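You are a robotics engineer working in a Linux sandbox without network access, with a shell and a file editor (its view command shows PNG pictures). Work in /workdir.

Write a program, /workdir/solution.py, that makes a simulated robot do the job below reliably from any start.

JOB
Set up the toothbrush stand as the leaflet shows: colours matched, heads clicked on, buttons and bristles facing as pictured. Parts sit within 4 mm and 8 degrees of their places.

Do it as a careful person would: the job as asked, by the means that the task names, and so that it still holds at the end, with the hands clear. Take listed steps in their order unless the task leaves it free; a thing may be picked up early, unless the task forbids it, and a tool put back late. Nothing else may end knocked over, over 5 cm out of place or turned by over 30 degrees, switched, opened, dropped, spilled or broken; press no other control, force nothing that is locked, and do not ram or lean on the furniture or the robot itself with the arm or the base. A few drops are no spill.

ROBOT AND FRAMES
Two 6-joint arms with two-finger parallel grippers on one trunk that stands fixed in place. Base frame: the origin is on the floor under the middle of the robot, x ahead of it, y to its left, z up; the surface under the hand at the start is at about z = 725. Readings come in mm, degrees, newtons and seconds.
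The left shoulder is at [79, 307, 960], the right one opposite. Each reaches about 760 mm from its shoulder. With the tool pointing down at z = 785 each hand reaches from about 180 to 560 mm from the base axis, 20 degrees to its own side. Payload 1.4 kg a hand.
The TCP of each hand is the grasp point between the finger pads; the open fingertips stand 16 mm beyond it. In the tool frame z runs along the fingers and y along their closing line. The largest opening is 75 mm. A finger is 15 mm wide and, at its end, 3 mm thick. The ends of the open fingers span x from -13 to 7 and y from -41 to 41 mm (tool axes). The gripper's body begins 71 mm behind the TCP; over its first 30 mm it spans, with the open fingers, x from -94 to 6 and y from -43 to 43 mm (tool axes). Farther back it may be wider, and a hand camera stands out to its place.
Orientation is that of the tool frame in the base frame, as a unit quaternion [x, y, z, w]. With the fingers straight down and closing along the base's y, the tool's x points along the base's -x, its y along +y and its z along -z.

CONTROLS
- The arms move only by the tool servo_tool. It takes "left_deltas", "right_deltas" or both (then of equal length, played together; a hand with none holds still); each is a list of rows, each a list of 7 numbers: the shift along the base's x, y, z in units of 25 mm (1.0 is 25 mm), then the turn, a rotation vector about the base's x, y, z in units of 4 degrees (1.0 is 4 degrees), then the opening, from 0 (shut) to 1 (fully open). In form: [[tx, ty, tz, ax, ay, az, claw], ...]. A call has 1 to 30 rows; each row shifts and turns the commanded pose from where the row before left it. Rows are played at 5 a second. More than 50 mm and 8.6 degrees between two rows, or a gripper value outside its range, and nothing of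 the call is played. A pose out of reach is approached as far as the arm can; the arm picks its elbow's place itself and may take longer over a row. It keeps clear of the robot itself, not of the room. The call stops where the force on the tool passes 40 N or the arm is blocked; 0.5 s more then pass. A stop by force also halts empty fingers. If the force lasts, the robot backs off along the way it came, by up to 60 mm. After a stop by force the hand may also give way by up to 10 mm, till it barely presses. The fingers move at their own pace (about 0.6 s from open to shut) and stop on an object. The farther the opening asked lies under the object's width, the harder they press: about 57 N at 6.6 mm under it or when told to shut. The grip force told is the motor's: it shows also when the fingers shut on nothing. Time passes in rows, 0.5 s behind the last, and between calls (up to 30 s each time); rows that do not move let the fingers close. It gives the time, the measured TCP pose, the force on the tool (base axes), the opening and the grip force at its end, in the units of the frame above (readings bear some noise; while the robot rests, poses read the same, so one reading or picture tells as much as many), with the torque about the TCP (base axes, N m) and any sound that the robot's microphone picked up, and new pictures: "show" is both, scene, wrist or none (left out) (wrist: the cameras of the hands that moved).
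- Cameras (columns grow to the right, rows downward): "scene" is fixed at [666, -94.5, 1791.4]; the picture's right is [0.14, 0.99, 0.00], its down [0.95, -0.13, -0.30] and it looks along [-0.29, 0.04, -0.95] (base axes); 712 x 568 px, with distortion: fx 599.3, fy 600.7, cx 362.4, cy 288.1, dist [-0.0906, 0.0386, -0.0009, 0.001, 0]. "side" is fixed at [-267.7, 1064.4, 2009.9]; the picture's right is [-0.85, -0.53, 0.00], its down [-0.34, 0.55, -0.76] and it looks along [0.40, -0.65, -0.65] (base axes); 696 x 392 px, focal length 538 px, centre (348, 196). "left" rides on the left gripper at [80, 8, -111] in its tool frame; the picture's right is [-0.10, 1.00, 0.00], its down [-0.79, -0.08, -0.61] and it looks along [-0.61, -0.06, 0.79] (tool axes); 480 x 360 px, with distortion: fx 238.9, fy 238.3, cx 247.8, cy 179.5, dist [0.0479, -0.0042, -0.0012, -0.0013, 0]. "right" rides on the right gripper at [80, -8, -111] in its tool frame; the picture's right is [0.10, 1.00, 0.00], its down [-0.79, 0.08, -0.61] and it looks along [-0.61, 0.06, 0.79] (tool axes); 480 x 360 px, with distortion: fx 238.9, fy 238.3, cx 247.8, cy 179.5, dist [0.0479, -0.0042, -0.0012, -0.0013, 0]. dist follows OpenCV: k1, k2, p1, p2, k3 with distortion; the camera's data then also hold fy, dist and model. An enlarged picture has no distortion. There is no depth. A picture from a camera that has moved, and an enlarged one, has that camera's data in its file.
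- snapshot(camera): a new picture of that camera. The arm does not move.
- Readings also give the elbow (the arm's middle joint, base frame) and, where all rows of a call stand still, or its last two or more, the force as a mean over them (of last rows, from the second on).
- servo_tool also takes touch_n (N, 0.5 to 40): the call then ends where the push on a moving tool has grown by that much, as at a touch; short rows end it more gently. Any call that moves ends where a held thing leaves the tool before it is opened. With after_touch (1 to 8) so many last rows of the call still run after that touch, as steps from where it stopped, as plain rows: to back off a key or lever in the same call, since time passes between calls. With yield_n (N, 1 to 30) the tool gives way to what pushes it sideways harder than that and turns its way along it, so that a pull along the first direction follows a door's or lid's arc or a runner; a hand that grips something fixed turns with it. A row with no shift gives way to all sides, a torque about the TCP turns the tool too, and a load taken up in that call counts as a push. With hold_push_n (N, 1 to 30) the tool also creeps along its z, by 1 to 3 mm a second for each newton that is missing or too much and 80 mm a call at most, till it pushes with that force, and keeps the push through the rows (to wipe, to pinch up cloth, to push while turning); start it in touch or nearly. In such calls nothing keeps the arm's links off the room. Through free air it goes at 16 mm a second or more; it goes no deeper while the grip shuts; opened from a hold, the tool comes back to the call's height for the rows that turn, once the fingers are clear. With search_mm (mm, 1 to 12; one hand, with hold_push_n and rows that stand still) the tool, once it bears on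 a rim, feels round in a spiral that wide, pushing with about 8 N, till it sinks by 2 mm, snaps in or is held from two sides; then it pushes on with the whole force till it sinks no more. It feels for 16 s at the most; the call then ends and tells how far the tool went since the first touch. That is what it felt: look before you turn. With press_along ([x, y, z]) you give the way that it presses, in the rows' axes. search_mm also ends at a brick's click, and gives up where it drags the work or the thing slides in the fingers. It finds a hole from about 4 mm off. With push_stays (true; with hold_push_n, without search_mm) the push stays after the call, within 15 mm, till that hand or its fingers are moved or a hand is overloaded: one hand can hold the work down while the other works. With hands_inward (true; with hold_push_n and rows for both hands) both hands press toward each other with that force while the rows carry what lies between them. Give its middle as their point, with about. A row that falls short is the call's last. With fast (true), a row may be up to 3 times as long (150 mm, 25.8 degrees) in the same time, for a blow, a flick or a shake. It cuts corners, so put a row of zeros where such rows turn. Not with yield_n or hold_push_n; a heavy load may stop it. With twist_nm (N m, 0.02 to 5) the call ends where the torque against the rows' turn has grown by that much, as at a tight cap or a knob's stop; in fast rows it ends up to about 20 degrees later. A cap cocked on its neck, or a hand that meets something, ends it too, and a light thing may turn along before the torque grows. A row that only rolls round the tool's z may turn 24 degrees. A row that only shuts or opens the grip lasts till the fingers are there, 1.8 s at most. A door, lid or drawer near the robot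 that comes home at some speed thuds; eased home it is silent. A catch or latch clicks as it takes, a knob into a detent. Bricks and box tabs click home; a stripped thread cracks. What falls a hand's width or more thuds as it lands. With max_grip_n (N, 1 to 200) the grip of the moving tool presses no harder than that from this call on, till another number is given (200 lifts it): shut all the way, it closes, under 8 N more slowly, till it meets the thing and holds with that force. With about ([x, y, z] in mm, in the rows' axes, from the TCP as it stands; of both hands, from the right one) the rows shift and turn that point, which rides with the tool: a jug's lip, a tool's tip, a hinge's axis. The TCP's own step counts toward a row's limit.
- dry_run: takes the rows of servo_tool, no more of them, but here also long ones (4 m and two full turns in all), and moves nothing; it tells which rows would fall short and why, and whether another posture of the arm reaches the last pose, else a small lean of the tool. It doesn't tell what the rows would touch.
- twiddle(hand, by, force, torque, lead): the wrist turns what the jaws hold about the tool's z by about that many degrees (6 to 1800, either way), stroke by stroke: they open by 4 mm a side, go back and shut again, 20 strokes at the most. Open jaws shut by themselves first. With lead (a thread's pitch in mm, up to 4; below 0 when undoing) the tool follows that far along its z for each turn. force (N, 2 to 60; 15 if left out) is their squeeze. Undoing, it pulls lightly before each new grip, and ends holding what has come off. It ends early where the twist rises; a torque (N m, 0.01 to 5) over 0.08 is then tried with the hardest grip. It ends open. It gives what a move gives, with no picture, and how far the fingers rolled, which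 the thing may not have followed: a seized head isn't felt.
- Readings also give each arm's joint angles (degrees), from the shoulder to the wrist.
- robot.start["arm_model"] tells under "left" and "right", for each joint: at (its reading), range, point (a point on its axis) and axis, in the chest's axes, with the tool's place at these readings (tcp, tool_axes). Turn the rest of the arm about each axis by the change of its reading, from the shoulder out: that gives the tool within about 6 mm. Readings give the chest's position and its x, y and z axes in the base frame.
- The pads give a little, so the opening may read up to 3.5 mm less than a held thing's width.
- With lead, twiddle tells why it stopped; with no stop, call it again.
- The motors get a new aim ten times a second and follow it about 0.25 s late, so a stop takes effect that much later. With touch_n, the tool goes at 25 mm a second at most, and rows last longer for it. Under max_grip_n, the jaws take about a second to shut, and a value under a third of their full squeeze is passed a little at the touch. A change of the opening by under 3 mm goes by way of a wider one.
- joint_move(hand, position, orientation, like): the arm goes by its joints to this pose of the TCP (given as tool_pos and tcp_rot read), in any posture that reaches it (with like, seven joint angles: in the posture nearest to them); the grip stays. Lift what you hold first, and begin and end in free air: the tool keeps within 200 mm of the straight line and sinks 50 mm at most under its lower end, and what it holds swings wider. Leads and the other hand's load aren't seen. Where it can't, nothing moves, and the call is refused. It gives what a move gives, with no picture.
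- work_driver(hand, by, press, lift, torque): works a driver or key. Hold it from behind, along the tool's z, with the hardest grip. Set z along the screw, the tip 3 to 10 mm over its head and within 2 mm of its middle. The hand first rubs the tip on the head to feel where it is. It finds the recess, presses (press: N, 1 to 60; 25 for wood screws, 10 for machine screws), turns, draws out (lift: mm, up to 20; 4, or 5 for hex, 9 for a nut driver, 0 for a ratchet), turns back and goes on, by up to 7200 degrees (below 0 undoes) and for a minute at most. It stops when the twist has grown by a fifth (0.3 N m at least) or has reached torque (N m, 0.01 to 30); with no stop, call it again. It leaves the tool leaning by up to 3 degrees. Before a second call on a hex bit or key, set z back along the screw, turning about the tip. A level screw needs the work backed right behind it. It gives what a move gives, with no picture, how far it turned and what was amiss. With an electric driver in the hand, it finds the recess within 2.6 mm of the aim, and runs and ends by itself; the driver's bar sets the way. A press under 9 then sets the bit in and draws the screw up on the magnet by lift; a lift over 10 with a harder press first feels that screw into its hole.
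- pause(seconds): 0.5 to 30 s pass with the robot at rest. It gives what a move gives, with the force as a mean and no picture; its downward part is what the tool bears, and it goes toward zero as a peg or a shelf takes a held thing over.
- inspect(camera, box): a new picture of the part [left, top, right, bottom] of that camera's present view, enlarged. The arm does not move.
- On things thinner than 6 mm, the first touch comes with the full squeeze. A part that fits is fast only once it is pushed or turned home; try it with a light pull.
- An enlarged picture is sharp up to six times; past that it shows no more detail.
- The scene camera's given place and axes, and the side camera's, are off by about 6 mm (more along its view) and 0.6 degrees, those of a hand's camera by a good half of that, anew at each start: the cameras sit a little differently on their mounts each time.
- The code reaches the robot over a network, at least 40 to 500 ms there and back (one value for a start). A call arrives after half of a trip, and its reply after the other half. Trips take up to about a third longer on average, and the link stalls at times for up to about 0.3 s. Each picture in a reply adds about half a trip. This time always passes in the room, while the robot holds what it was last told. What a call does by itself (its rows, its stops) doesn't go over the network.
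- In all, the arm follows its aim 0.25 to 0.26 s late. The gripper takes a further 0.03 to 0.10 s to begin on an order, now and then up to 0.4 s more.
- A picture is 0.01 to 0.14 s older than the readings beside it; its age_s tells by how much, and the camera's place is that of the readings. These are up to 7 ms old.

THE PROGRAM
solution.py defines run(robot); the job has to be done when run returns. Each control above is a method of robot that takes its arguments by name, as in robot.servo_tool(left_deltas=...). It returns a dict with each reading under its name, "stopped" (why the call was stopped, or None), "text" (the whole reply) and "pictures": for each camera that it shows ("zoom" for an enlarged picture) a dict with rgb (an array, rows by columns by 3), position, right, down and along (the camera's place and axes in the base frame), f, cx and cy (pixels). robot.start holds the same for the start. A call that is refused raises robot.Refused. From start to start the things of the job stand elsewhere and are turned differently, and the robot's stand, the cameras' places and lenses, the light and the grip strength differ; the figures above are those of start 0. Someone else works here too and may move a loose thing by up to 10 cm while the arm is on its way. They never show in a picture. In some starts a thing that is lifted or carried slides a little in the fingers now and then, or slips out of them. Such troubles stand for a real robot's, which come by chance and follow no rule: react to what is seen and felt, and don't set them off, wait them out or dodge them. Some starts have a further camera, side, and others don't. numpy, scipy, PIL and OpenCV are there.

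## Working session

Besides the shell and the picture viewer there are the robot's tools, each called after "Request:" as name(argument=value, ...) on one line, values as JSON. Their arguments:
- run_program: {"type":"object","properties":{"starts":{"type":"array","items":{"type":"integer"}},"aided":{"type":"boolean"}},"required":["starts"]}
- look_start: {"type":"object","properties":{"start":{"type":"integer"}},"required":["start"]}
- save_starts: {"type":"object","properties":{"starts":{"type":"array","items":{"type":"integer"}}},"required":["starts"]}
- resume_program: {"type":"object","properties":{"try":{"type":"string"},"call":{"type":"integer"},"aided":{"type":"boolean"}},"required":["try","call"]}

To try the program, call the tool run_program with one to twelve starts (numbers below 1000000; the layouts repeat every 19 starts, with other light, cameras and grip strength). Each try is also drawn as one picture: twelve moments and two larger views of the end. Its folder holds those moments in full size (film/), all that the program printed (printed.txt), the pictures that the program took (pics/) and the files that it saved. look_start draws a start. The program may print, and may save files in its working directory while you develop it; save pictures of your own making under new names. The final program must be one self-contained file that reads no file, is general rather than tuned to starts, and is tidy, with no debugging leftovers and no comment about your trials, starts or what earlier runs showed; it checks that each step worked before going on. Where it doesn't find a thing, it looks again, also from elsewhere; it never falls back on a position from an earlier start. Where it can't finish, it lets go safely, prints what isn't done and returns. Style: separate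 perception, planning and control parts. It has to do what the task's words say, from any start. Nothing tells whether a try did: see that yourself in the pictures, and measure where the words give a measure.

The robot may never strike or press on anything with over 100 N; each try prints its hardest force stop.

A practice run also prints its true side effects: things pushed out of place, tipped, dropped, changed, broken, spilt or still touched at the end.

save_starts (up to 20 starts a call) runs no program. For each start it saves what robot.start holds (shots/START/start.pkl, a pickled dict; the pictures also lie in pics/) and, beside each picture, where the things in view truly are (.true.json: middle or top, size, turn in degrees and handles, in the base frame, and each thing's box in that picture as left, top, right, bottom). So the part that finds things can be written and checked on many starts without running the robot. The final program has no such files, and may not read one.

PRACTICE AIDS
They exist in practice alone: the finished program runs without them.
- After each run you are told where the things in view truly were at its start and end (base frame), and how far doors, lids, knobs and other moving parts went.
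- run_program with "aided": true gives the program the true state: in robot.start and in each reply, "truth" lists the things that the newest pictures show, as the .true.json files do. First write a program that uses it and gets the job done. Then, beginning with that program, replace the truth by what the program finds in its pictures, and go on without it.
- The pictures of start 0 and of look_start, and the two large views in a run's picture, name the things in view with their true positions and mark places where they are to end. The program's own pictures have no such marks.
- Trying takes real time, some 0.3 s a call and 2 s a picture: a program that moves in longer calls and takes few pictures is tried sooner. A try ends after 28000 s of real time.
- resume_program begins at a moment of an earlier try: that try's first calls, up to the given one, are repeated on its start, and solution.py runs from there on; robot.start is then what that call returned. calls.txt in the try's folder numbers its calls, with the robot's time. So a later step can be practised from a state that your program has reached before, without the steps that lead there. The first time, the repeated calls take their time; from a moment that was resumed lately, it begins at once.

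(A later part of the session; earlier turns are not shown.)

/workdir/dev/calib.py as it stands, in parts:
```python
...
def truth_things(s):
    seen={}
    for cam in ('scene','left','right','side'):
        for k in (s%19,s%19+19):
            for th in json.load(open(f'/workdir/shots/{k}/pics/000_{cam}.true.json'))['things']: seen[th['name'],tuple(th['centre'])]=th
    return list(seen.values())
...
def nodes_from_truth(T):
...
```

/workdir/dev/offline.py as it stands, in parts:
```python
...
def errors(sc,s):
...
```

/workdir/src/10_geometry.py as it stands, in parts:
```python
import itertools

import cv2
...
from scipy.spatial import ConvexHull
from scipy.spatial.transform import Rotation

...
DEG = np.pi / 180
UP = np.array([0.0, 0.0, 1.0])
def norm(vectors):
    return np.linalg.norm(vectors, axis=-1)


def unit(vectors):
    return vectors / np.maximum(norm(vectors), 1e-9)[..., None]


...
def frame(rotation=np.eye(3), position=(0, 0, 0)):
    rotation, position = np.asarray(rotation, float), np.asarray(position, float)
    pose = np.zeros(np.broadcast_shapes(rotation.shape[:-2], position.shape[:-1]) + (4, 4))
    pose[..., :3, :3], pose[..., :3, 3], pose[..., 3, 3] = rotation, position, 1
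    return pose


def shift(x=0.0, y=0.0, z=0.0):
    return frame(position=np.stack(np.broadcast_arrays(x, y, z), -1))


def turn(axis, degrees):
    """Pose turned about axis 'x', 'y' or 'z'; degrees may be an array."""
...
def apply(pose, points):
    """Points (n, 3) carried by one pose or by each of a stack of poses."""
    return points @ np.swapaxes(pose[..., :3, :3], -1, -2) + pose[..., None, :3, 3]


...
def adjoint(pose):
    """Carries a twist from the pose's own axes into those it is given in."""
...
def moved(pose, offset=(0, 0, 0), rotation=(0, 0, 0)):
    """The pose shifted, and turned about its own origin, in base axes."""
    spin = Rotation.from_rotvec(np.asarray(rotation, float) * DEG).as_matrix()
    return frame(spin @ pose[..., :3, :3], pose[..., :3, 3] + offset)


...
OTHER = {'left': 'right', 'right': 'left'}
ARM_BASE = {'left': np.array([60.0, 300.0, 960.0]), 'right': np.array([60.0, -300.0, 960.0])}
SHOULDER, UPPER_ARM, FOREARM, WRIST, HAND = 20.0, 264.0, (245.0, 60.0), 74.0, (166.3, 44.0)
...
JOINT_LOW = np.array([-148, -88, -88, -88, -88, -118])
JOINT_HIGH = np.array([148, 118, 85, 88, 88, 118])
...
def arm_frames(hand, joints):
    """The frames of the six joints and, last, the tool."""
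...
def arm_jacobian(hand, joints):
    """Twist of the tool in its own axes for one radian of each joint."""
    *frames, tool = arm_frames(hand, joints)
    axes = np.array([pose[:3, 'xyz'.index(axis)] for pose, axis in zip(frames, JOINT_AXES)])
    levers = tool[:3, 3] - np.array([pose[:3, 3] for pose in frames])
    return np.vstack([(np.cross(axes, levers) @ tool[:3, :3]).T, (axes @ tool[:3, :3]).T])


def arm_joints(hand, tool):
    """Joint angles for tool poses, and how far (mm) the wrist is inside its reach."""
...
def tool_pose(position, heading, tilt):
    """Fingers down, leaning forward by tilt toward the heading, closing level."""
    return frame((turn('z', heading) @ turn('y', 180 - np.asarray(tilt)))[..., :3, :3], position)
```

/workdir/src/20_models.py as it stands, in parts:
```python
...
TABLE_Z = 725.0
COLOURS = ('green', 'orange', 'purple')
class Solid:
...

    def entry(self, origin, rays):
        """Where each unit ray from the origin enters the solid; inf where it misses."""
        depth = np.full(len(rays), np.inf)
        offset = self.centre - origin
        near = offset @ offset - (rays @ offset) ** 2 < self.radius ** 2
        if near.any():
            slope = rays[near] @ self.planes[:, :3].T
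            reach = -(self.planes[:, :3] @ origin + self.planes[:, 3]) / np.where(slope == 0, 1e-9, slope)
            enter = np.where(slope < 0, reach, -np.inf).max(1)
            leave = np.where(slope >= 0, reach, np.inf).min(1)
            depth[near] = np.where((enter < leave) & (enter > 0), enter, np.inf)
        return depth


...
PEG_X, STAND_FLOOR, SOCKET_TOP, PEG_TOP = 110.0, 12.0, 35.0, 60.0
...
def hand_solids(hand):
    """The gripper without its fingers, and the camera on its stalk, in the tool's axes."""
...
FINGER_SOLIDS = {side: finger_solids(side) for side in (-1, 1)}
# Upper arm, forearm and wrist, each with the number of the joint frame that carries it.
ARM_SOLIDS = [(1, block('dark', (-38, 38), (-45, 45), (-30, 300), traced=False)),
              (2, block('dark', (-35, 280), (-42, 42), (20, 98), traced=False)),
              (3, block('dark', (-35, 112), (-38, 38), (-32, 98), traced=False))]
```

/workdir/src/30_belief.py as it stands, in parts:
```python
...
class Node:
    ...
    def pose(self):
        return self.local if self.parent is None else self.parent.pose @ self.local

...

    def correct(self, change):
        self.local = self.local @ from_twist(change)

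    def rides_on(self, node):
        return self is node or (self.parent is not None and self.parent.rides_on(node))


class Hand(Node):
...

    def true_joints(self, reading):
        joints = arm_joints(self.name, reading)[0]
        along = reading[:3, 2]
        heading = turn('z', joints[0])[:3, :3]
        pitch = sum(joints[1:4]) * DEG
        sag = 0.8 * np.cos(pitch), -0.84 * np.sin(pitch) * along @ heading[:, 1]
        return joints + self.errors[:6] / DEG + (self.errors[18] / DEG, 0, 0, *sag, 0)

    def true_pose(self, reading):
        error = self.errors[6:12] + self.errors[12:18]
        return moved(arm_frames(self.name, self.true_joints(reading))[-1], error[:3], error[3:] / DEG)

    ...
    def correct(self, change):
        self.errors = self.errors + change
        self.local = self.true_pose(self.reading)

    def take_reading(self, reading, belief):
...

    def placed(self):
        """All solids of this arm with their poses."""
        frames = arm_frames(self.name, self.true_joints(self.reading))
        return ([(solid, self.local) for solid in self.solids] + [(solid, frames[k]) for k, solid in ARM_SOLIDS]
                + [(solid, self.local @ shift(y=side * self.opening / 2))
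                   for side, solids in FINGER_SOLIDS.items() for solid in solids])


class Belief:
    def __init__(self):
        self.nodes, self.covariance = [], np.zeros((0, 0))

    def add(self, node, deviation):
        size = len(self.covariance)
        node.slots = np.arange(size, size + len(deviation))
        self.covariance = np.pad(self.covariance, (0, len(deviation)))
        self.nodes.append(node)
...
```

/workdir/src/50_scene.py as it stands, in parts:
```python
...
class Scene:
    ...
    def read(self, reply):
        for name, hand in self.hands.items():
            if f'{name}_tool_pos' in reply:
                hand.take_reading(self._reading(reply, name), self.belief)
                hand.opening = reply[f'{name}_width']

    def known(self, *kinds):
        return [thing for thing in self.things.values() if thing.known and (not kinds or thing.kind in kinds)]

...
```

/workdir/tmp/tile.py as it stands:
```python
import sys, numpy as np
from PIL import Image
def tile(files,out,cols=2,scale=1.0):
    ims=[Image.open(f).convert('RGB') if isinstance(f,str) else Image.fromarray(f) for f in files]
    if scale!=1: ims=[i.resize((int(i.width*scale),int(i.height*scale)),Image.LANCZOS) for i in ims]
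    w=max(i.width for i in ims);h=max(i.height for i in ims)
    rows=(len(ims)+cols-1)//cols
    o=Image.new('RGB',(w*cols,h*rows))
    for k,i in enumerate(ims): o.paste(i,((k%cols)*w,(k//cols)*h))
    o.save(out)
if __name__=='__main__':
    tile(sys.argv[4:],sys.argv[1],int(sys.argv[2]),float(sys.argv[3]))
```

```bash
cd /workdir/runs; for r in 012_*; do echo $r; grep -E "lifted|waved|!!|placed|Error|down 0" $r/log.txt | sed -e 's/  */ /g' -e 's/ sd .*\] F/ F/' -e 's/ M \[[^]]*\]//' | cut -c1-170; done; python3 ../tmp/tile.py ../tmp/a.png 4 0.9 $(for r in 012_*; do ls $r/ov/*left* | tail -1; done)
```

```text
012_start0
[29 50s] lifted third None F [0.0, -0.9, -0.5] w 12.9 g 56.8 lag [ 0.1 0.1 4.26 0.05 -0.45 -0.04]
[30 53s] waved third None F [-0.6, 0.7, -0.5] w 12.9 g 56.8 lag [ 0.56 -0.4 0.82 0.43 -0.17 0.42]
[48 90s] down 0 rel [ 0.38 0.82 12.75] rot [0.17 0.25 0.23] F [-2.1, 0.8, 7.5] w 12.9 g 57.2 lag [ -2.27 0.52 -13.72 -0.2 0.35 -0.32] {'centre': [442.0, -422.0, 782.0], '
[55 98s] placed third head rel [-0.51 -1.38 0.57] rot [-0.33 0.42 -0.26] sd [2.28 2.14 2.59] [2.62 2.44 4.43] {'centre': [440.0, -370.0, 768.0], 'yaw': -90.0, 'tilt': 0, 
[75 130s] lifted second None F [-0.4, -0.8, 0.3] w 13.0 g 57.3 lag [ 0.66 -0.98 4.13 0.07 -0.26 0.01]
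[76 133s] waved second None F [0.7, 0.3, -0.4] w 13.0 g 57.4 lag [-0.15 0.8 -0.45 0.14 0.13 0.18]
[90 151s] down 0 rel [ 0.28 1.61 13.71] rot [ 0.38 0.18 -0.07] F [-1.3, 0.0, 10.4] w 12.7 g 56.9 lag [ -2.43 1.09 -13.7 -0.2 0.47 0.05] {'centre': [444.0, -371.0, 782.0],
[97 159s] placed second head rel [0.2 2.27 6.36] rot [ 0.64 0.04 -0.11] sd [2.41 2.23 2.58] [2.7 2.7 4.39] {'centre': [480.0, -387.0, 739.0], 'yaw': -111.0, 'tilt': 102, 
[116 190s] lifted first None F [-0.6, 0.6, -0.3] w 12.3 g 56.3 lag [ 1.97 -0.13 2.24 -0.09 -0.06 -0.18]
[117 193s] waved first None F [-0.9, -1.1, 0.3] w 12.3 g 57.3 lag [-0.03 0.48 0.2 0.05 0.06 0.06]
[129 208s] down 0 rel [-0.18 1.11 0.49] rot [0.31 0.04 0.03] F [0.1, 0.2, -0.4] w 12.3 g 57.1 lag [-0.41 0.46 -0.09 -0.14 0.37 -0.12] {'centre': [442.0, -319.0, 770.0], '
[136 216s] placed first head rel [-0.3 1.58 -0.53] rot [-1.51 -0.16 -4.63] sd [0.18 0.84 0.46] [1.04 0.18 1.04] {'centre': [443.0, -319.0, 768.0], 'yaw': -96.0, 'tilt': 0
012_start10
[31 53s] lifted third None F [-0.3, -0.4, 0.0] w 12.7 g 49.6 lag [ 1.67 -0.34 5.23 0.33 -0.19 -0.08]
[32 56s] waved third None F [-0.8, 0.1, -0.3] w 12.7 g 50.4 lag [ 1.44 -2.49 2.19 0.37 0.01 0.17]
[52 97s] down 0 rel [0.42 0.19 0.29] rot [-0.18 0.18 -0.09] F [-0.8, -0.1, -0.4] w 12.7 g 50.0 lag [-1.03 -1.25 -1.69 -0.09 0.17 -0.18] {'centre': [391.0, -375.0, 769.0],
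[59 106s] placed third head rel [0.04 0.25 0.06] rot [-0.06 0.04 -2.02] sd [0.18 0.79 0.92] [0.47 0.23 1.21] {'centre': [392.0, -382.0, 768.0], 'yaw': -96.0, 'tilt': 0, '
[77 136s] lifted second None F [-0.7, 0.2, -0.2] w 12.8 g 50.0 lag [ 1.5 -1.37 0.94 0.01 -0.28 -0.08]
[78 139s] waved second None F [0.0, -0.1, 0.5] w 12.8 g 49.9 lag [ 1.45 1.17 -1.65 0.3 0.3 0.34]
[94 161s] down 0 rel [ 0.19 1.03 -0.18] rot [-0.21 -0.02 0.21] F [0.4, -0.1, 1.8] w 12.8 g 50.0 lag [-1.8 -0.24 -2.41 0.01 0.09 0.17] {'centre': [395.0, -332.0, 769.0], '
[101 170s] placed second head rel [ 0.42 0.87 -0.56] rot [-0.34 -0.36 -2.95] sd [0.21 0.85 0.97] [0.5 0.22 1.19] {'centre': [397.0, -324.0, 768.0], 'yaw': -98.0, 'tilt': 
[121 203s] lifted first None F [-0.8, 0.1, -0.4] w 12.8 g 50.0 lag [1.18 0.36 4.2 0.3 0.02 0.08]
[122 206s] waved first None F [0.3, 0.1, -0.9] w 12.8 g 50.0 lag [ 1.34 -1.58 -0.05 0.27 -0.22 0.24]
[138 227s] down 0 rel [-0.17 2.84 2.3 ] rot [0.56 0.06 0.09] F [0.1, 0.5, 0.6] w 12.8 g 49.5 lag [-2.36 -0.58 -2.9 -0.02 0.37 -0.07] {'centre': [401.0, -276.0, 771.0], 'y
[145 236s] placed first head rel [-0.83 2.1 -0.09] rot [-0.94 -0.07 -0.58] sd [0.18 0.93 0.34] [1.54 0.24 1.31] {'centre': [400.0, -277.0, 768.0], 'yaw': -96.0, 'tilt': 0
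012_start17
[31 47s] lifted third None F [-0.6, -0.2, 0.1] w 12.9 g 52.1 lag [ 0.51 0.8 2.81 0.04 -0.29 -0.03]
[32 50s] waved third None F [-1.0, 1.0, 0.0] w 12.9 g 51.8 lag [-1.13 0.91 -0.08 0.21 -0.09 -0.03]
[54 89s] down 0 rel [-0.67 0.41 0.21] rot [-0.07 -0.05 -0.14] F [-0.6, 0.1, 0.1] w 12.9 g 52.0 lag [-1.83 0.59 -1.07 -0.06 0.23 -0.02] {'centre': [380.0, -488.0, 769.0], 
[61 96s] placed third head rel [-0.21 -0.19 0.44] rot [0.01 0.02 0.27] sd [0.17 0.66 0.79] [0.45 0.18 1. ] {'centre': [380.0, -487.0, 768.0], 'yaw': -93.0, 'tilt': 0, 'fo
[78 120s] lifted second None F [0.1, 0.3, -0.1] w 13.1 g 52.0 lag [-0.66 0.93 1.81 -0.08 -0.39 -0.06]
[79 123s] waved second None F [-1.8, 0.5, -0.5] w 13.1 g 52.0 lag [-2.64 0.73 -0.69 0.39 0.04 0.05]
[91 137s] down 0 rel [0.08 0.1 4.7 ] rot [ 0.14 0.15 -0.25] F [0.0, 0.4, -0.2] w 13.1 g 51.4 lag [-3.25 0.94 -5.32 -0.04 0.2 -0.05] {'centre': [384.0, -439.0, 774.0], 'ya
[98 144s] placed second head rel [-1.08 -0.7 1.04] rot [ 0.23 -0.2 -14.46] sd [0.2 0.69 0.82] [0.49 0.25 1.23] {'centre': [383.0, -445.0, 768.0], 'yaw': -113.0, 'tilt': 0
[117 171s] lifted first None F [0.2, -0.3, -0.8] w 11.8 g 52.1 lag [-0.12 -1.27 2.55 -0.08 -0.05 -0.14]
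[118 174s] waved first None F [-1.0, 0.5, -0.6] w 11.8 g 52.1 lag [ 1.74 -0.25 2.43 0.01 -0.1 -0.11]
[132 189s] down 0 rel [-0.16 0.67 0.02] rot [-0.12 0.28 0.05] F [0.7, -0.6, 0.8] w 11.4 g 52.3 lag [-0.65 0.24 -0.88 -0.21 -0.13 -0.21] {'centre': [386.0, -398.0, 769.0],
[139 196s] placed first head rel [ 0. 0.86 -1.47] rot [-2.2 -0.29 -3.17] sd [0.21 1.29 0.48] [1.41 0.2 1.28] {'centre': [387.0, -397.0, 768.0], 'yaw': -111.0, 'tilt': 0, 
012_start19
[31 50s] lifted third None F [0.0, 1.0, 0.3] w 12.8 g 56.6 lag [-0.62 -0.06 2.89 0.07 -0.42 0.11]
[32 53s] waved third None F [-1.0, 0.2, 0.0] w 12.8 g 57.6 lag [-0.45 -0.9 -0.71 0.4 0.11 0.35]
[50 90s] down 0 rel [-0.2 1.47 13. ] rot [ 0.3 -0.05 0.03] F [-0.8, 0.2, 6.2] w 12.8 g 56.8 lag [ -1.59 0.1 -13.74 0.34 0.51 -0.06] {'centre': [444.0, -421.0, 782.0], 'ya
[57 97s] placed third head rel [-0.48 -0.45 1.7 ] rot [-0.09 0. -0.14] sd [2.28 2.13 2.58] [2.65 2.44 4.41] {'centre': [485.0, -439.0, 735.0], 'yaw': -58.0, 'tilt': 98, '
[77 127s] lifted second None F [-2.8, 0.5, -0.7] w 12.9 g 57.3 lag [ 0.63 -0.29 3.14 -0.03 -0.2 0.05]
[78 130s] waved second None F [-0.4, 0.6, -0.5] w 12.9 g 57.5 lag [ 0.67 -1.44 -0.75 0.63 -0.3 0.38]
[92 147s] down 0 rel [ 0.33 0.39 12.12] rot [ 0.21 0.36 -0.12] F [-2.1, 1.6, 4.9] w 12.9 g 57.2 lag [ -1.33 -0.82 -13.35 -0.09 0.26 0.04] {'centre': [440.0, -371.0, 781.0
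[99 156s] placed second head rel [0.44 0.09 0.41] rot [-0.44 -0.06 -0.94] sd [0.19 0.83 0.99] [0.48 0.21 1.09] {'centre': [439.0, -371.0, 768.0], 'yaw': -92.0, 'tilt': 0,
[118 185s] lifted first None F [-1.6, -0.5, -0.6] w 12.2 g 57.1 lag [-1.62 -0.52 1.71 0.05 -0.32 -0.01]
[119 188s] waved first None F [-0.8, 0.1, 0.0] w 12.2 g 56.9 lag [ 0.78 -0.27 -1.78 0.49 -0.2 0.49]
[133 205s] down 0 rel [ 0.25 -0.15 -0.3 ] rot [0.31 0.2 0. ] F [-0.4, -0.2, 0.0] w 12.2 g 57.0 lag [-1.68 0.57 -1.61 0.16 0.23 -0.03] {'centre': [438.0, -321.0, 769.0], '
[140 213s] placed first head rel [ 0.03 1.04 -0.65] rot [-1.04 -0.09 -1.83] sd [0.2 0.84 0.43] [1.12 0.2 1.04] {'centre': [439.0, -321.0, 768.0], 'yaw': -92.0, 'tilt': 0,
```

View /workdir/tmp/a.png

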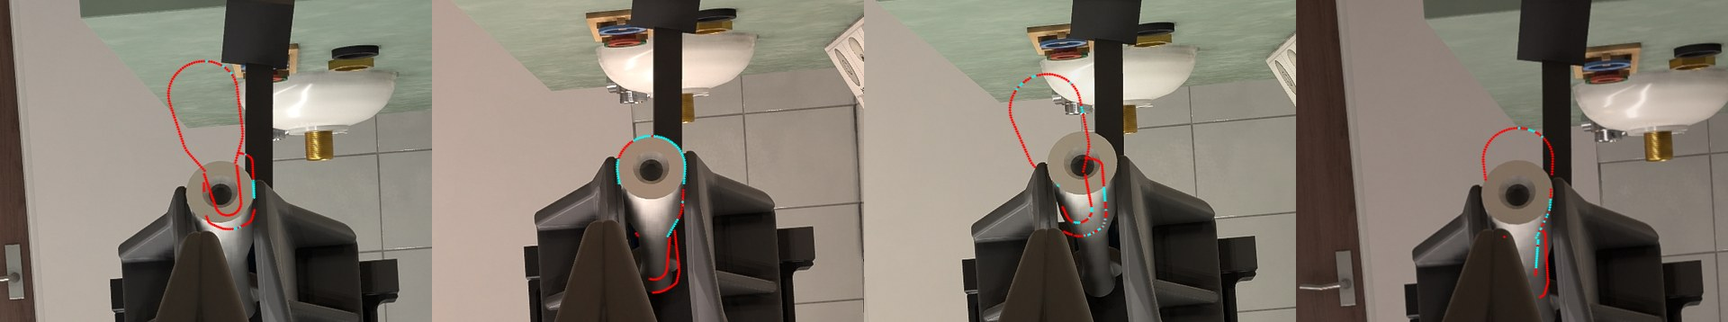

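```bash
cd /workdir && python3 - <<'E'
p='src/30_belief.py'; s=open(p).read()
a=s.index("    def true_joints"); b=s.index("    def correct(self, change):\n        self.errors")
s=s[:a]+'''    def _bend(self, joints):
        """How far the joints truly are from what their motors read."""
        pitch, bend = joints[..., 1:4].sum(-1) * DEG, np.zeros(joints.shape) + self.errors[:6] / DEG
        bend[..., 0] += self.errors[18] / DEG
        bend[..., 3] += 0.8 * np.cos(pitch)
        bend[..., 4] -= 0.84 * np.sin(pitch) * np.sin(joints[..., 4] * DEG)
        return bend

    def frames_at(self, joints):
        """The true frames of the links and, last, of the tool at these motor readings."""
        error = self.errors[6:12] + self.errors[12:18]
        return [moved(pose, error[:3], error[3:] / DEG) for pose in arm_frames(self.name, joints + self._bend(joints))]

    def joints_for(self, poses):
        """What the motors must read for the tool to be truly at these poses; nan where it is out of reach."""
        error = self.errors[6:12] + self.errors[12:18]
        joints, slack = arm_joints(self.name, moved(poses, -error[:3], -error[3:] / DEG))
        joints = joints - self._bend(joints - self._bend(joints))
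        return np.where(slack[..., None] > 0, joints, np.nan)

    @property
    def joints(self):
        return arm_joints(self.name, self.reading)[0]

    def jacobian(self, size):
        joints = arm_jacobian(self.name, self.joints + self._bend(self.joints))
        base = adjoint(frame(self.local[:3, :3].T))
        matrix = np.zeros((6, size))
        matrix[:, self.slots] = np.hstack([joints, base, base, joints[:, :1]])
        return matrix

'''+s[b:]
s=s.replace("self.local = self.true_pose(self.reading)","self.local = self.frames_at(self.joints)[-1]")
a=s.index("    def placed(self):"); b=s.index("class Belief")
s=s[:a]+'''    def placed(self, joints=None, opening=None):
        """All solids of this arm with their poses, as it is now or at other readings."""
        frames = self.frames_at(self.joints if joints is None else joints)
        return ([(solid, frames[link]) for link, solid in ARM_SOLIDS] + [(solid, frames[-1]) for solid in self.solids]
                + placed_fingers(frames[-1], self.opening if opening is None else opening))


'''+s[b:]
open(p,'w').write(s)

p='src/20_models.py'; s=open(p).read()
s=s.replace('''    def entry(self, origin, rays):''','''    @functools.cached_property
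    def cloud(self):
        """Points all over the surface, some millimetres apart."""
        spacing, points = np.clip(self.radius / 22, 5, 12), [self.points]
        for a, b, c in self.points[ConvexHull(self.points).simplices]:
            u, v = np.meshgrid(*[np.linspace(0, 1, int(1.5 * norm(end - a) / spacing) + 2) for end in (b, c)])
            points.append(a + np.c_[u[u + v < 1.001], v[u + v < 1.001]] @ [b - a, c - a])
        points = np.vstack(points)
        return points[np.unique((points / spacing).round(), axis=0, return_index=True)[1]]

    @functools.cached_property
    def bounds(self):
        """A few planes that enclose the solid."""
        if len(self.planes) <= 26:
            return self.planes
        normals = unit(np.array([n for n in itertools.product((-1, 0, 1), repeat=3) if any(n)], float))
        return np.c_[normals, -(normals @ self.points.T).max(1)]

    def entry(self, origin, rays):''')
s=s.replace('''# Upper arm, forearm''','''

def placed_fingers(tool, opening):
    return [(solid, tool @ shift(y=side * opening / 2)) for side, solids in FINGER_SOLIDS.items() for solid in solids]


# Upper arm, forearm''')
open(p,'w').write(s)
p='src/10_geometry.py'; s=open(p).read()
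s=s.replace("import itertools\n","import functools\nimport itertools\n").replace("from scipy.spatial.transform","from scipy.spatial.distance import cdist\nfrom scipy.spatial.transform")
open(p,'w').write(s)
E
cat > src/60_reach.py <<'E'
# =====================================================================
# Planning, part 1: clearances, grasps and ways through the air.
# =====================================================================

FAR = 25.0                                  # clearances are not told apart beyond this
STRAIGHT_ELBOW = np.arctan2(FOREARM[1], FOREARM[0]) / DEG - 90
HEADINGS, TILTS = np.arange(0, 360, 10), np.arange(-90, 91, 10)
BACK_OFF = 45.0
# For each kind: width, opening for the approach, place of the axis along the pads, heights of the fingertips.
GRIPS = {'handle': (27, 41, 0, (54, 72, 92)), 'dispenser': (28, 42, 0, (44, 62, 78)),
         'beaker': (50, 66, 0, (32, 46, 58)), 'head': (13.6, 28, 11, (7.5,)), 'ring': (18, 32, 15, (1.8,)),
         'stand': (37.4, 52, 10, (STAND_FLOOR + 4,))}


def distances(points, solid, poses):
    """For each pose of a solid, its distance from the nearest of the points."""
    result, reach = np.full(len(poses), FAR), solid.radius + FAR
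    if len(poses):
        centres = apply(poses, solid.centre[None])[:, 0]
        points = points[((points > centres.min(0) - reach) & (points < centres.max(0) + reach)).all(1)]
        for first in range(0, len(poses), 400):
            rows, columns = np.nonzero(cdist(centres[first:first + 400], points) < reach)
            rows += first
            local = np.einsum('ni,nij->nj', points[columns] - poses[rows, :3, 3], poses[rows, :3, :3])
            np.minimum.at(result, rows, (local @ solid.bounds[:, :3].T + solid.bounds[:, 3]).max(1))
    return result


def cloud_of(placed):
    return np.vstack([np.zeros((0, 3))] + [apply(pose, solid.cloud) for solid, pose in placed])


def clearance(points, placed, floor=TABLE_Z):
    """How far solids at stacks of poses stay from the points and the floor. Fingertips may come 3 mm closer."""
    return np.min([np.minimum(distances(points, solid, poses), apply(poses, solid.points)[..., 2].min(1) - floor)
                   + 3 * (solid.colour == 'dark' and solid.traced) for solid, poses in placed], axis=0)


def strain(joints):
    """Cost of a posture: it grows toward the joints' ends and the straight elbow, and is inf too near them."""
    low = np.maximum(JOINT_LOW, np.where(np.arange(6) == 2, STRAIGHT_ELBOW + 8, -180))
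    room = np.minimum(joints - low, JOINT_HIGH - joints).min(-1)
    cost = np.square(np.maximum(1 - room / 20, 0)) + np.square(joints[..., 4:] / (90, 150)).sum(-1)
    return np.where(room > 3, cost, np.inf)


def crowding(gaps):
    return np.where(gaps > 4, 2 * np.square(np.maximum(1 - gaps / 16, 0)), np.inf)


@functools.cache
def grasps(kind):
    """Tool poses in a thing's frame, by heading, tilt and height, with the thing's axis between the pads."""
    _, _, along, heights = GRIPS[kind]
    across = (1 + 3.6 * np.clip(TILTS / 25, -1, 1)) * along / 15
    poses = turn('y', 180 - TILTS) @ shift(-across, 0, -along)
    tip = FINGER_SOLIDS[1][0].points
    lowest = apply(poses, tip[tip[:, 2] > 14])[..., 2].min(1)
    return turn('z', HEADINGS)[:, None, None] @ shift(z=np.array(heights) - lowest[:, None]) @ poses[:, None]


def retreats(tools, rise=None):
    """The poses along which the open hand comes and goes; with rise, also those of the lift."""
    poses = [tools @ shift(z=-back) for back in (0, BACK_OFF / 2, BACK_OFF)]
    return poses + ([] if rise is None else [shift(z=rise) @ tools])


def grasp_costs(thing, around=()):
    """Cost of each grasp by itself: it must clear the thing, its button or bristles, and what is around it."""
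    width, opening = GRIPS[thing.kind][:2]
    tools = grasps(thing.kind).reshape(-1, 4, 4)
    points = cloud_of([(solid, np.eye(4)) for solid in thing.solids] + list(around))
    gaps = np.min([clearance(points, [(solid, poses) for solid in hand_solids('left')[:3]]
                             + placed_fingers(poses, opening + 2), -np.inf) for poses in retreats(tools)], axis=0)
    costs = np.where(gaps > 3, 0, np.inf)
    if thing.kind in ('handle', 'head'):
        mark = thing.solids[-1].cloud
        if not thing.faced:
            mark = apply(turn('z', np.arange(0, 360, 30)), mark).reshape(-1, 3)
        least = {'handle': 0.5, 'head': -2.6}[thing.kind]
        gaps = np.min([distances(mark, *item) for item in placed_fingers(tools, width - 2)], axis=0)
        costs += np.where(gaps > least, 0.3 * np.maximum(1 - (gaps - least) / 3, 0), np.inf)
    costs = costs.reshape(grasps(thing.kind).shape[:3])
    weight = 1.0 if thing.kind in ('head', 'ring') else 0.5
    return costs + weight * np.minimum(np.square((TILTS - 18) / 28), 4)[:, None]


class Space:
    """The room in which one arm moves: all things but the given ones, and the other arm."""

    def __init__(self, scene, name, *but):
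        self.hand = scene.hands[name]
        self.points = cloud_of([item for thing in scene.known() if thing not in but and not thing.rides_on(self.hand)
                                for item in thing.placed()] + scene.hands[OTHER[name]].placed())

    def gaps(self, joints, opening, load=None):
        placed = self.hand.placed(joints, opening)
        tools = placed[len(ARM_SOLIDS)][1]
        carried = [(solid, tools @ load.local) for solid in load.solids] if load else []
        return clearance(self.points, placed + carried)

    def costs(self, tools, opening, rise, costs):
        """Adds to the costs of grasps at these tool poses what it takes to reach them, come, go and lift."""
        costs, shape = np.array(costs, float).ravel(), np.shape(costs)
        joints = [self.hand.joints_for(poses) for poses in retreats(tools.reshape(-1, 4, 4), rise)]
        costs += np.max([strain(each) for each in joints], axis=0)
        gaps = np.full(len(costs), FAR)
        for each in joints:
            alive = np.isfinite(costs) & (gaps > 4)
            if alive.any():
                gaps[alive] = np.minimum(gaps[alive], self.gaps(each[alive], opening))
        return (costs + crowding(gaps)).reshape(shape)

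    def _steps(self, corners):
        """Joint angles along straight lines between corners, close enough together to be checked."""
        pieces = [corners[:1]]
        for a, b in zip(corners, corners[1:]):
            count = int(np.abs(b - a) @ (9, 8, 6, 4, 3, 2) / 14) + 1
            pieces.append(np.linspace(a, b, count + 1)[1:])
        return np.vstack(pieces)

    def way(self, goal, opening, load=None, margin=14.0):
        """A short way to the goal's joint angles that keeps the margin, except where its ends do not."""
        ends = np.array([self.hand.joints, goal])
        tools, least = self.hand.frames_at(ends)[-1], self.gaps(ends, opening, load)
        random = np.random.default_rng(0)
        rises = np.r_[0, 25, 50, 80, 120, 170, 230]
        corners = []
        for joints, tool in zip(ends, tools):
            inward = unit((ARM_BASE[self.hand.name] - tool[:3, 3]) * (1, 1, 0))
            lifted = self.hand.joints_for(frame(position=rises[:, None] * UP) @ tool)
            drawn = self.hand.joints_for(frame(position=rises[1:, None] * (UP + 0.7 * inward)) @ tool)
            backed = self.hand.joints_for(tool @ shift(z=-rises[1:5]))
            raised = joints + rises[2:, None] * (0, -0.12, 0, 0.04, 0, 0)
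            every = np.vstack([lifted, drawn, backed, raised])
            corners.append(np.vstack([joints, every[1:][np.isfinite(strain(every[1:]))]]))
        routes = [np.array([ends[0], a, b, ends[1]]) for a in corners[0] for b in corners[1]]
        for _ in range(300):
            a, b = (each[random.integers(len(each))] for each in corners)
            middle = (a + b) / 2 + random.normal((0, -12, 0, 0, 0, 0), (12, 15, 15, 20, 15, 15))
            if np.isfinite(strain(middle)):
                routes.append(np.array([ends[0], a, middle, b, ends[1]]))
        lengths = [norm(np.diff(route, axis=0) * (9, 8, 6, 4, 3, 2)).sum() + 60 * len(route) for route in routes]
        for index in np.argsort(lengths):
            steps = self._steps(routes[index])
            places = self.hand.frames_at(steps)[-1][:, :3, 3]
            need = np.minimum(margin, (least - 2.5 + 0.25 * cdist(places, tools[:, :3, 3])).min(1))
            if all((self.gaps(steps[part], opening, load) >= need[part]).all()
                   for part in (slice(2, None, 4), slice(None))):
                return steps
        return None


E
cat > dev/layout.py <<'E'
from load import *
from calib import truth_things,nodes_from_truth
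LEAF={0:(680,-50,-96),1:(665,-10,-87),2:(655,-45,-90),3:(680,50,-87),4:(740,-70,-96),5:(750,-15,-96),6:(588,15,-84),7:(770,-65,-93),8:(778,5,-90),9:(823,28,-90),10:(638,-180,-86),13:(722,155,-90),14:(825,-60,-93),18:(665,-23,-90)}
def scene_from_truth(s):
    st=pickle.load(open(f'/workdir/shots/{s}/start.pkl','rb')); sc=Scene(st); rings=iter(COLOURS); heads=iter(('first','second','third')); seen=[]
    for n in nodes_from_truth(truth_things(s)):
        if any(n.name==m.name and norm(n.pose[:3,3]-m.pose[:3,3])<4 for m in seen): continue
        seen.append(n); k=n.name.split()[0]
        name=f'{n.name.split()[1]} handle' if k=='handle' else f'{next(rings)} ring' if k=='ring' else f'{next(heads)} head' if k=='head' else k
        t=sc.things[name]; t.local=n.pose; t.known=t.faced=True; t.seen=1
    far=max(apply(t.pose,t.solids[0].points)[:,0].max() for t in sc.known() if abs(t.pose[1,3])<250)
    x,y,a=LEAF.get(s%19,(far+30,0,-90)); t=sc.things['leaflet']; t.local=shift(x,y,TABLE_Z)@turn('z',a); t.known=True
    for h,k in (('left',1),('right',-1)): sc.hands[h].take_reading(tool_pose((230,k*500,1030),k*45,20),sc.belief)
    return sc
if __name__=='__main__':
    import time
    sc=scene_from_truth(0)
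    for n in ('green handle','first head','green ring','dispenser','beaker'):
        t=sc.things[n]; t0=time.time(); c=grasp_costs(t); t1=time.time()
        sp=Space(sc,'left' if n in('green handle','dispenser') else 'right',t); t2=time.time(); c2=sp.costs(t.pose@grasps(t.kind),GRIPS[t.kind][1],25,c)
        print(n,f'{t1-t0:.2f} {t2-t1:.2f} {time.time()-t2:.2f}',len(sp.points),np.isfinite(c).sum(),np.isfinite(c2).sum())
        if n in('green handle','first head'):
            for k in range(7,17): print(f'{TILTS[k]:4d}','  '.join(''.join('#' if np.isfinite(c2[i,k,j]) else '+' if np.isfinite(c[i,k,j]) else '.' for i in range(36)) for j in range(c.shape[2])))
    t0=time.time(); w=sp.way(sp.hand.joints_for(tool_pose((430,-300,790),0,20)),40); print(len(w),time.time()-t0)
E
cd dev && python3 layout.py
```

```text
green handle 2.21 1.30 0.54 23679 1247 293
 -20 ....########+++.........+++++++.....  ......++++###...........+++++++.....  ####++++++++##++++#++++++++++++#####
 -10 .....#######++................+.....  ......#######...........+++++++.....  ##############+++###+++++++++++#####
   0 ....................................  ......#######...........+++++++.....  ##############+++###++++++++++++####
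  10 ....................................  .....#########..........+++++++.....  ###################+++++++++++++####
  20 ....................................  .....#########..........+++++++.....  ###################++++++++++++++###
  30 ....................................  ....##########..........+++++++.....  ++################++++++++++++++++##
  40 ......+######...........+++++++.....  .....+########..........+++++++.....  ++###+###########++++++++++++++++++#
  50 ......+######...........+++++++.....  .....++#######..........+++++++.....  ++++++##########++++++++++++++++++++
  60 ......+######...........+++++++.....  ......+######...........+++++++.....  ++++++##########++++++++++++++++++++
  70 ......++++###...........+++++++.....  ......++++###...........+++++++.....  ++++++++++#####+++++++++++++++++++++
first head 0.44 0.05 0.32 24166 492 49
 -20 ++++++++++++##########+++++++++++++.
 -10 ...++++#########.........+++++......
   0 ......+######............+++++......
  10 .......#####............++++++......
  20 .......####++.............+++.......
  30 .......####+..............+++.......
  40 ........###+.............+++++......
  50 ........###.............+++++++.....
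  60 .+......+++......+..+++++++++++++++.
  70 ++++++++++++++++++++++++++++++++++++
green ring 0.14 0.00 0.38 24252 684 168
dispenser 2.52 0.00 0.77 23638 2052 481
beaker 1.97 0.00 0.31 23585 2052 254
93 2.482018232345581
```

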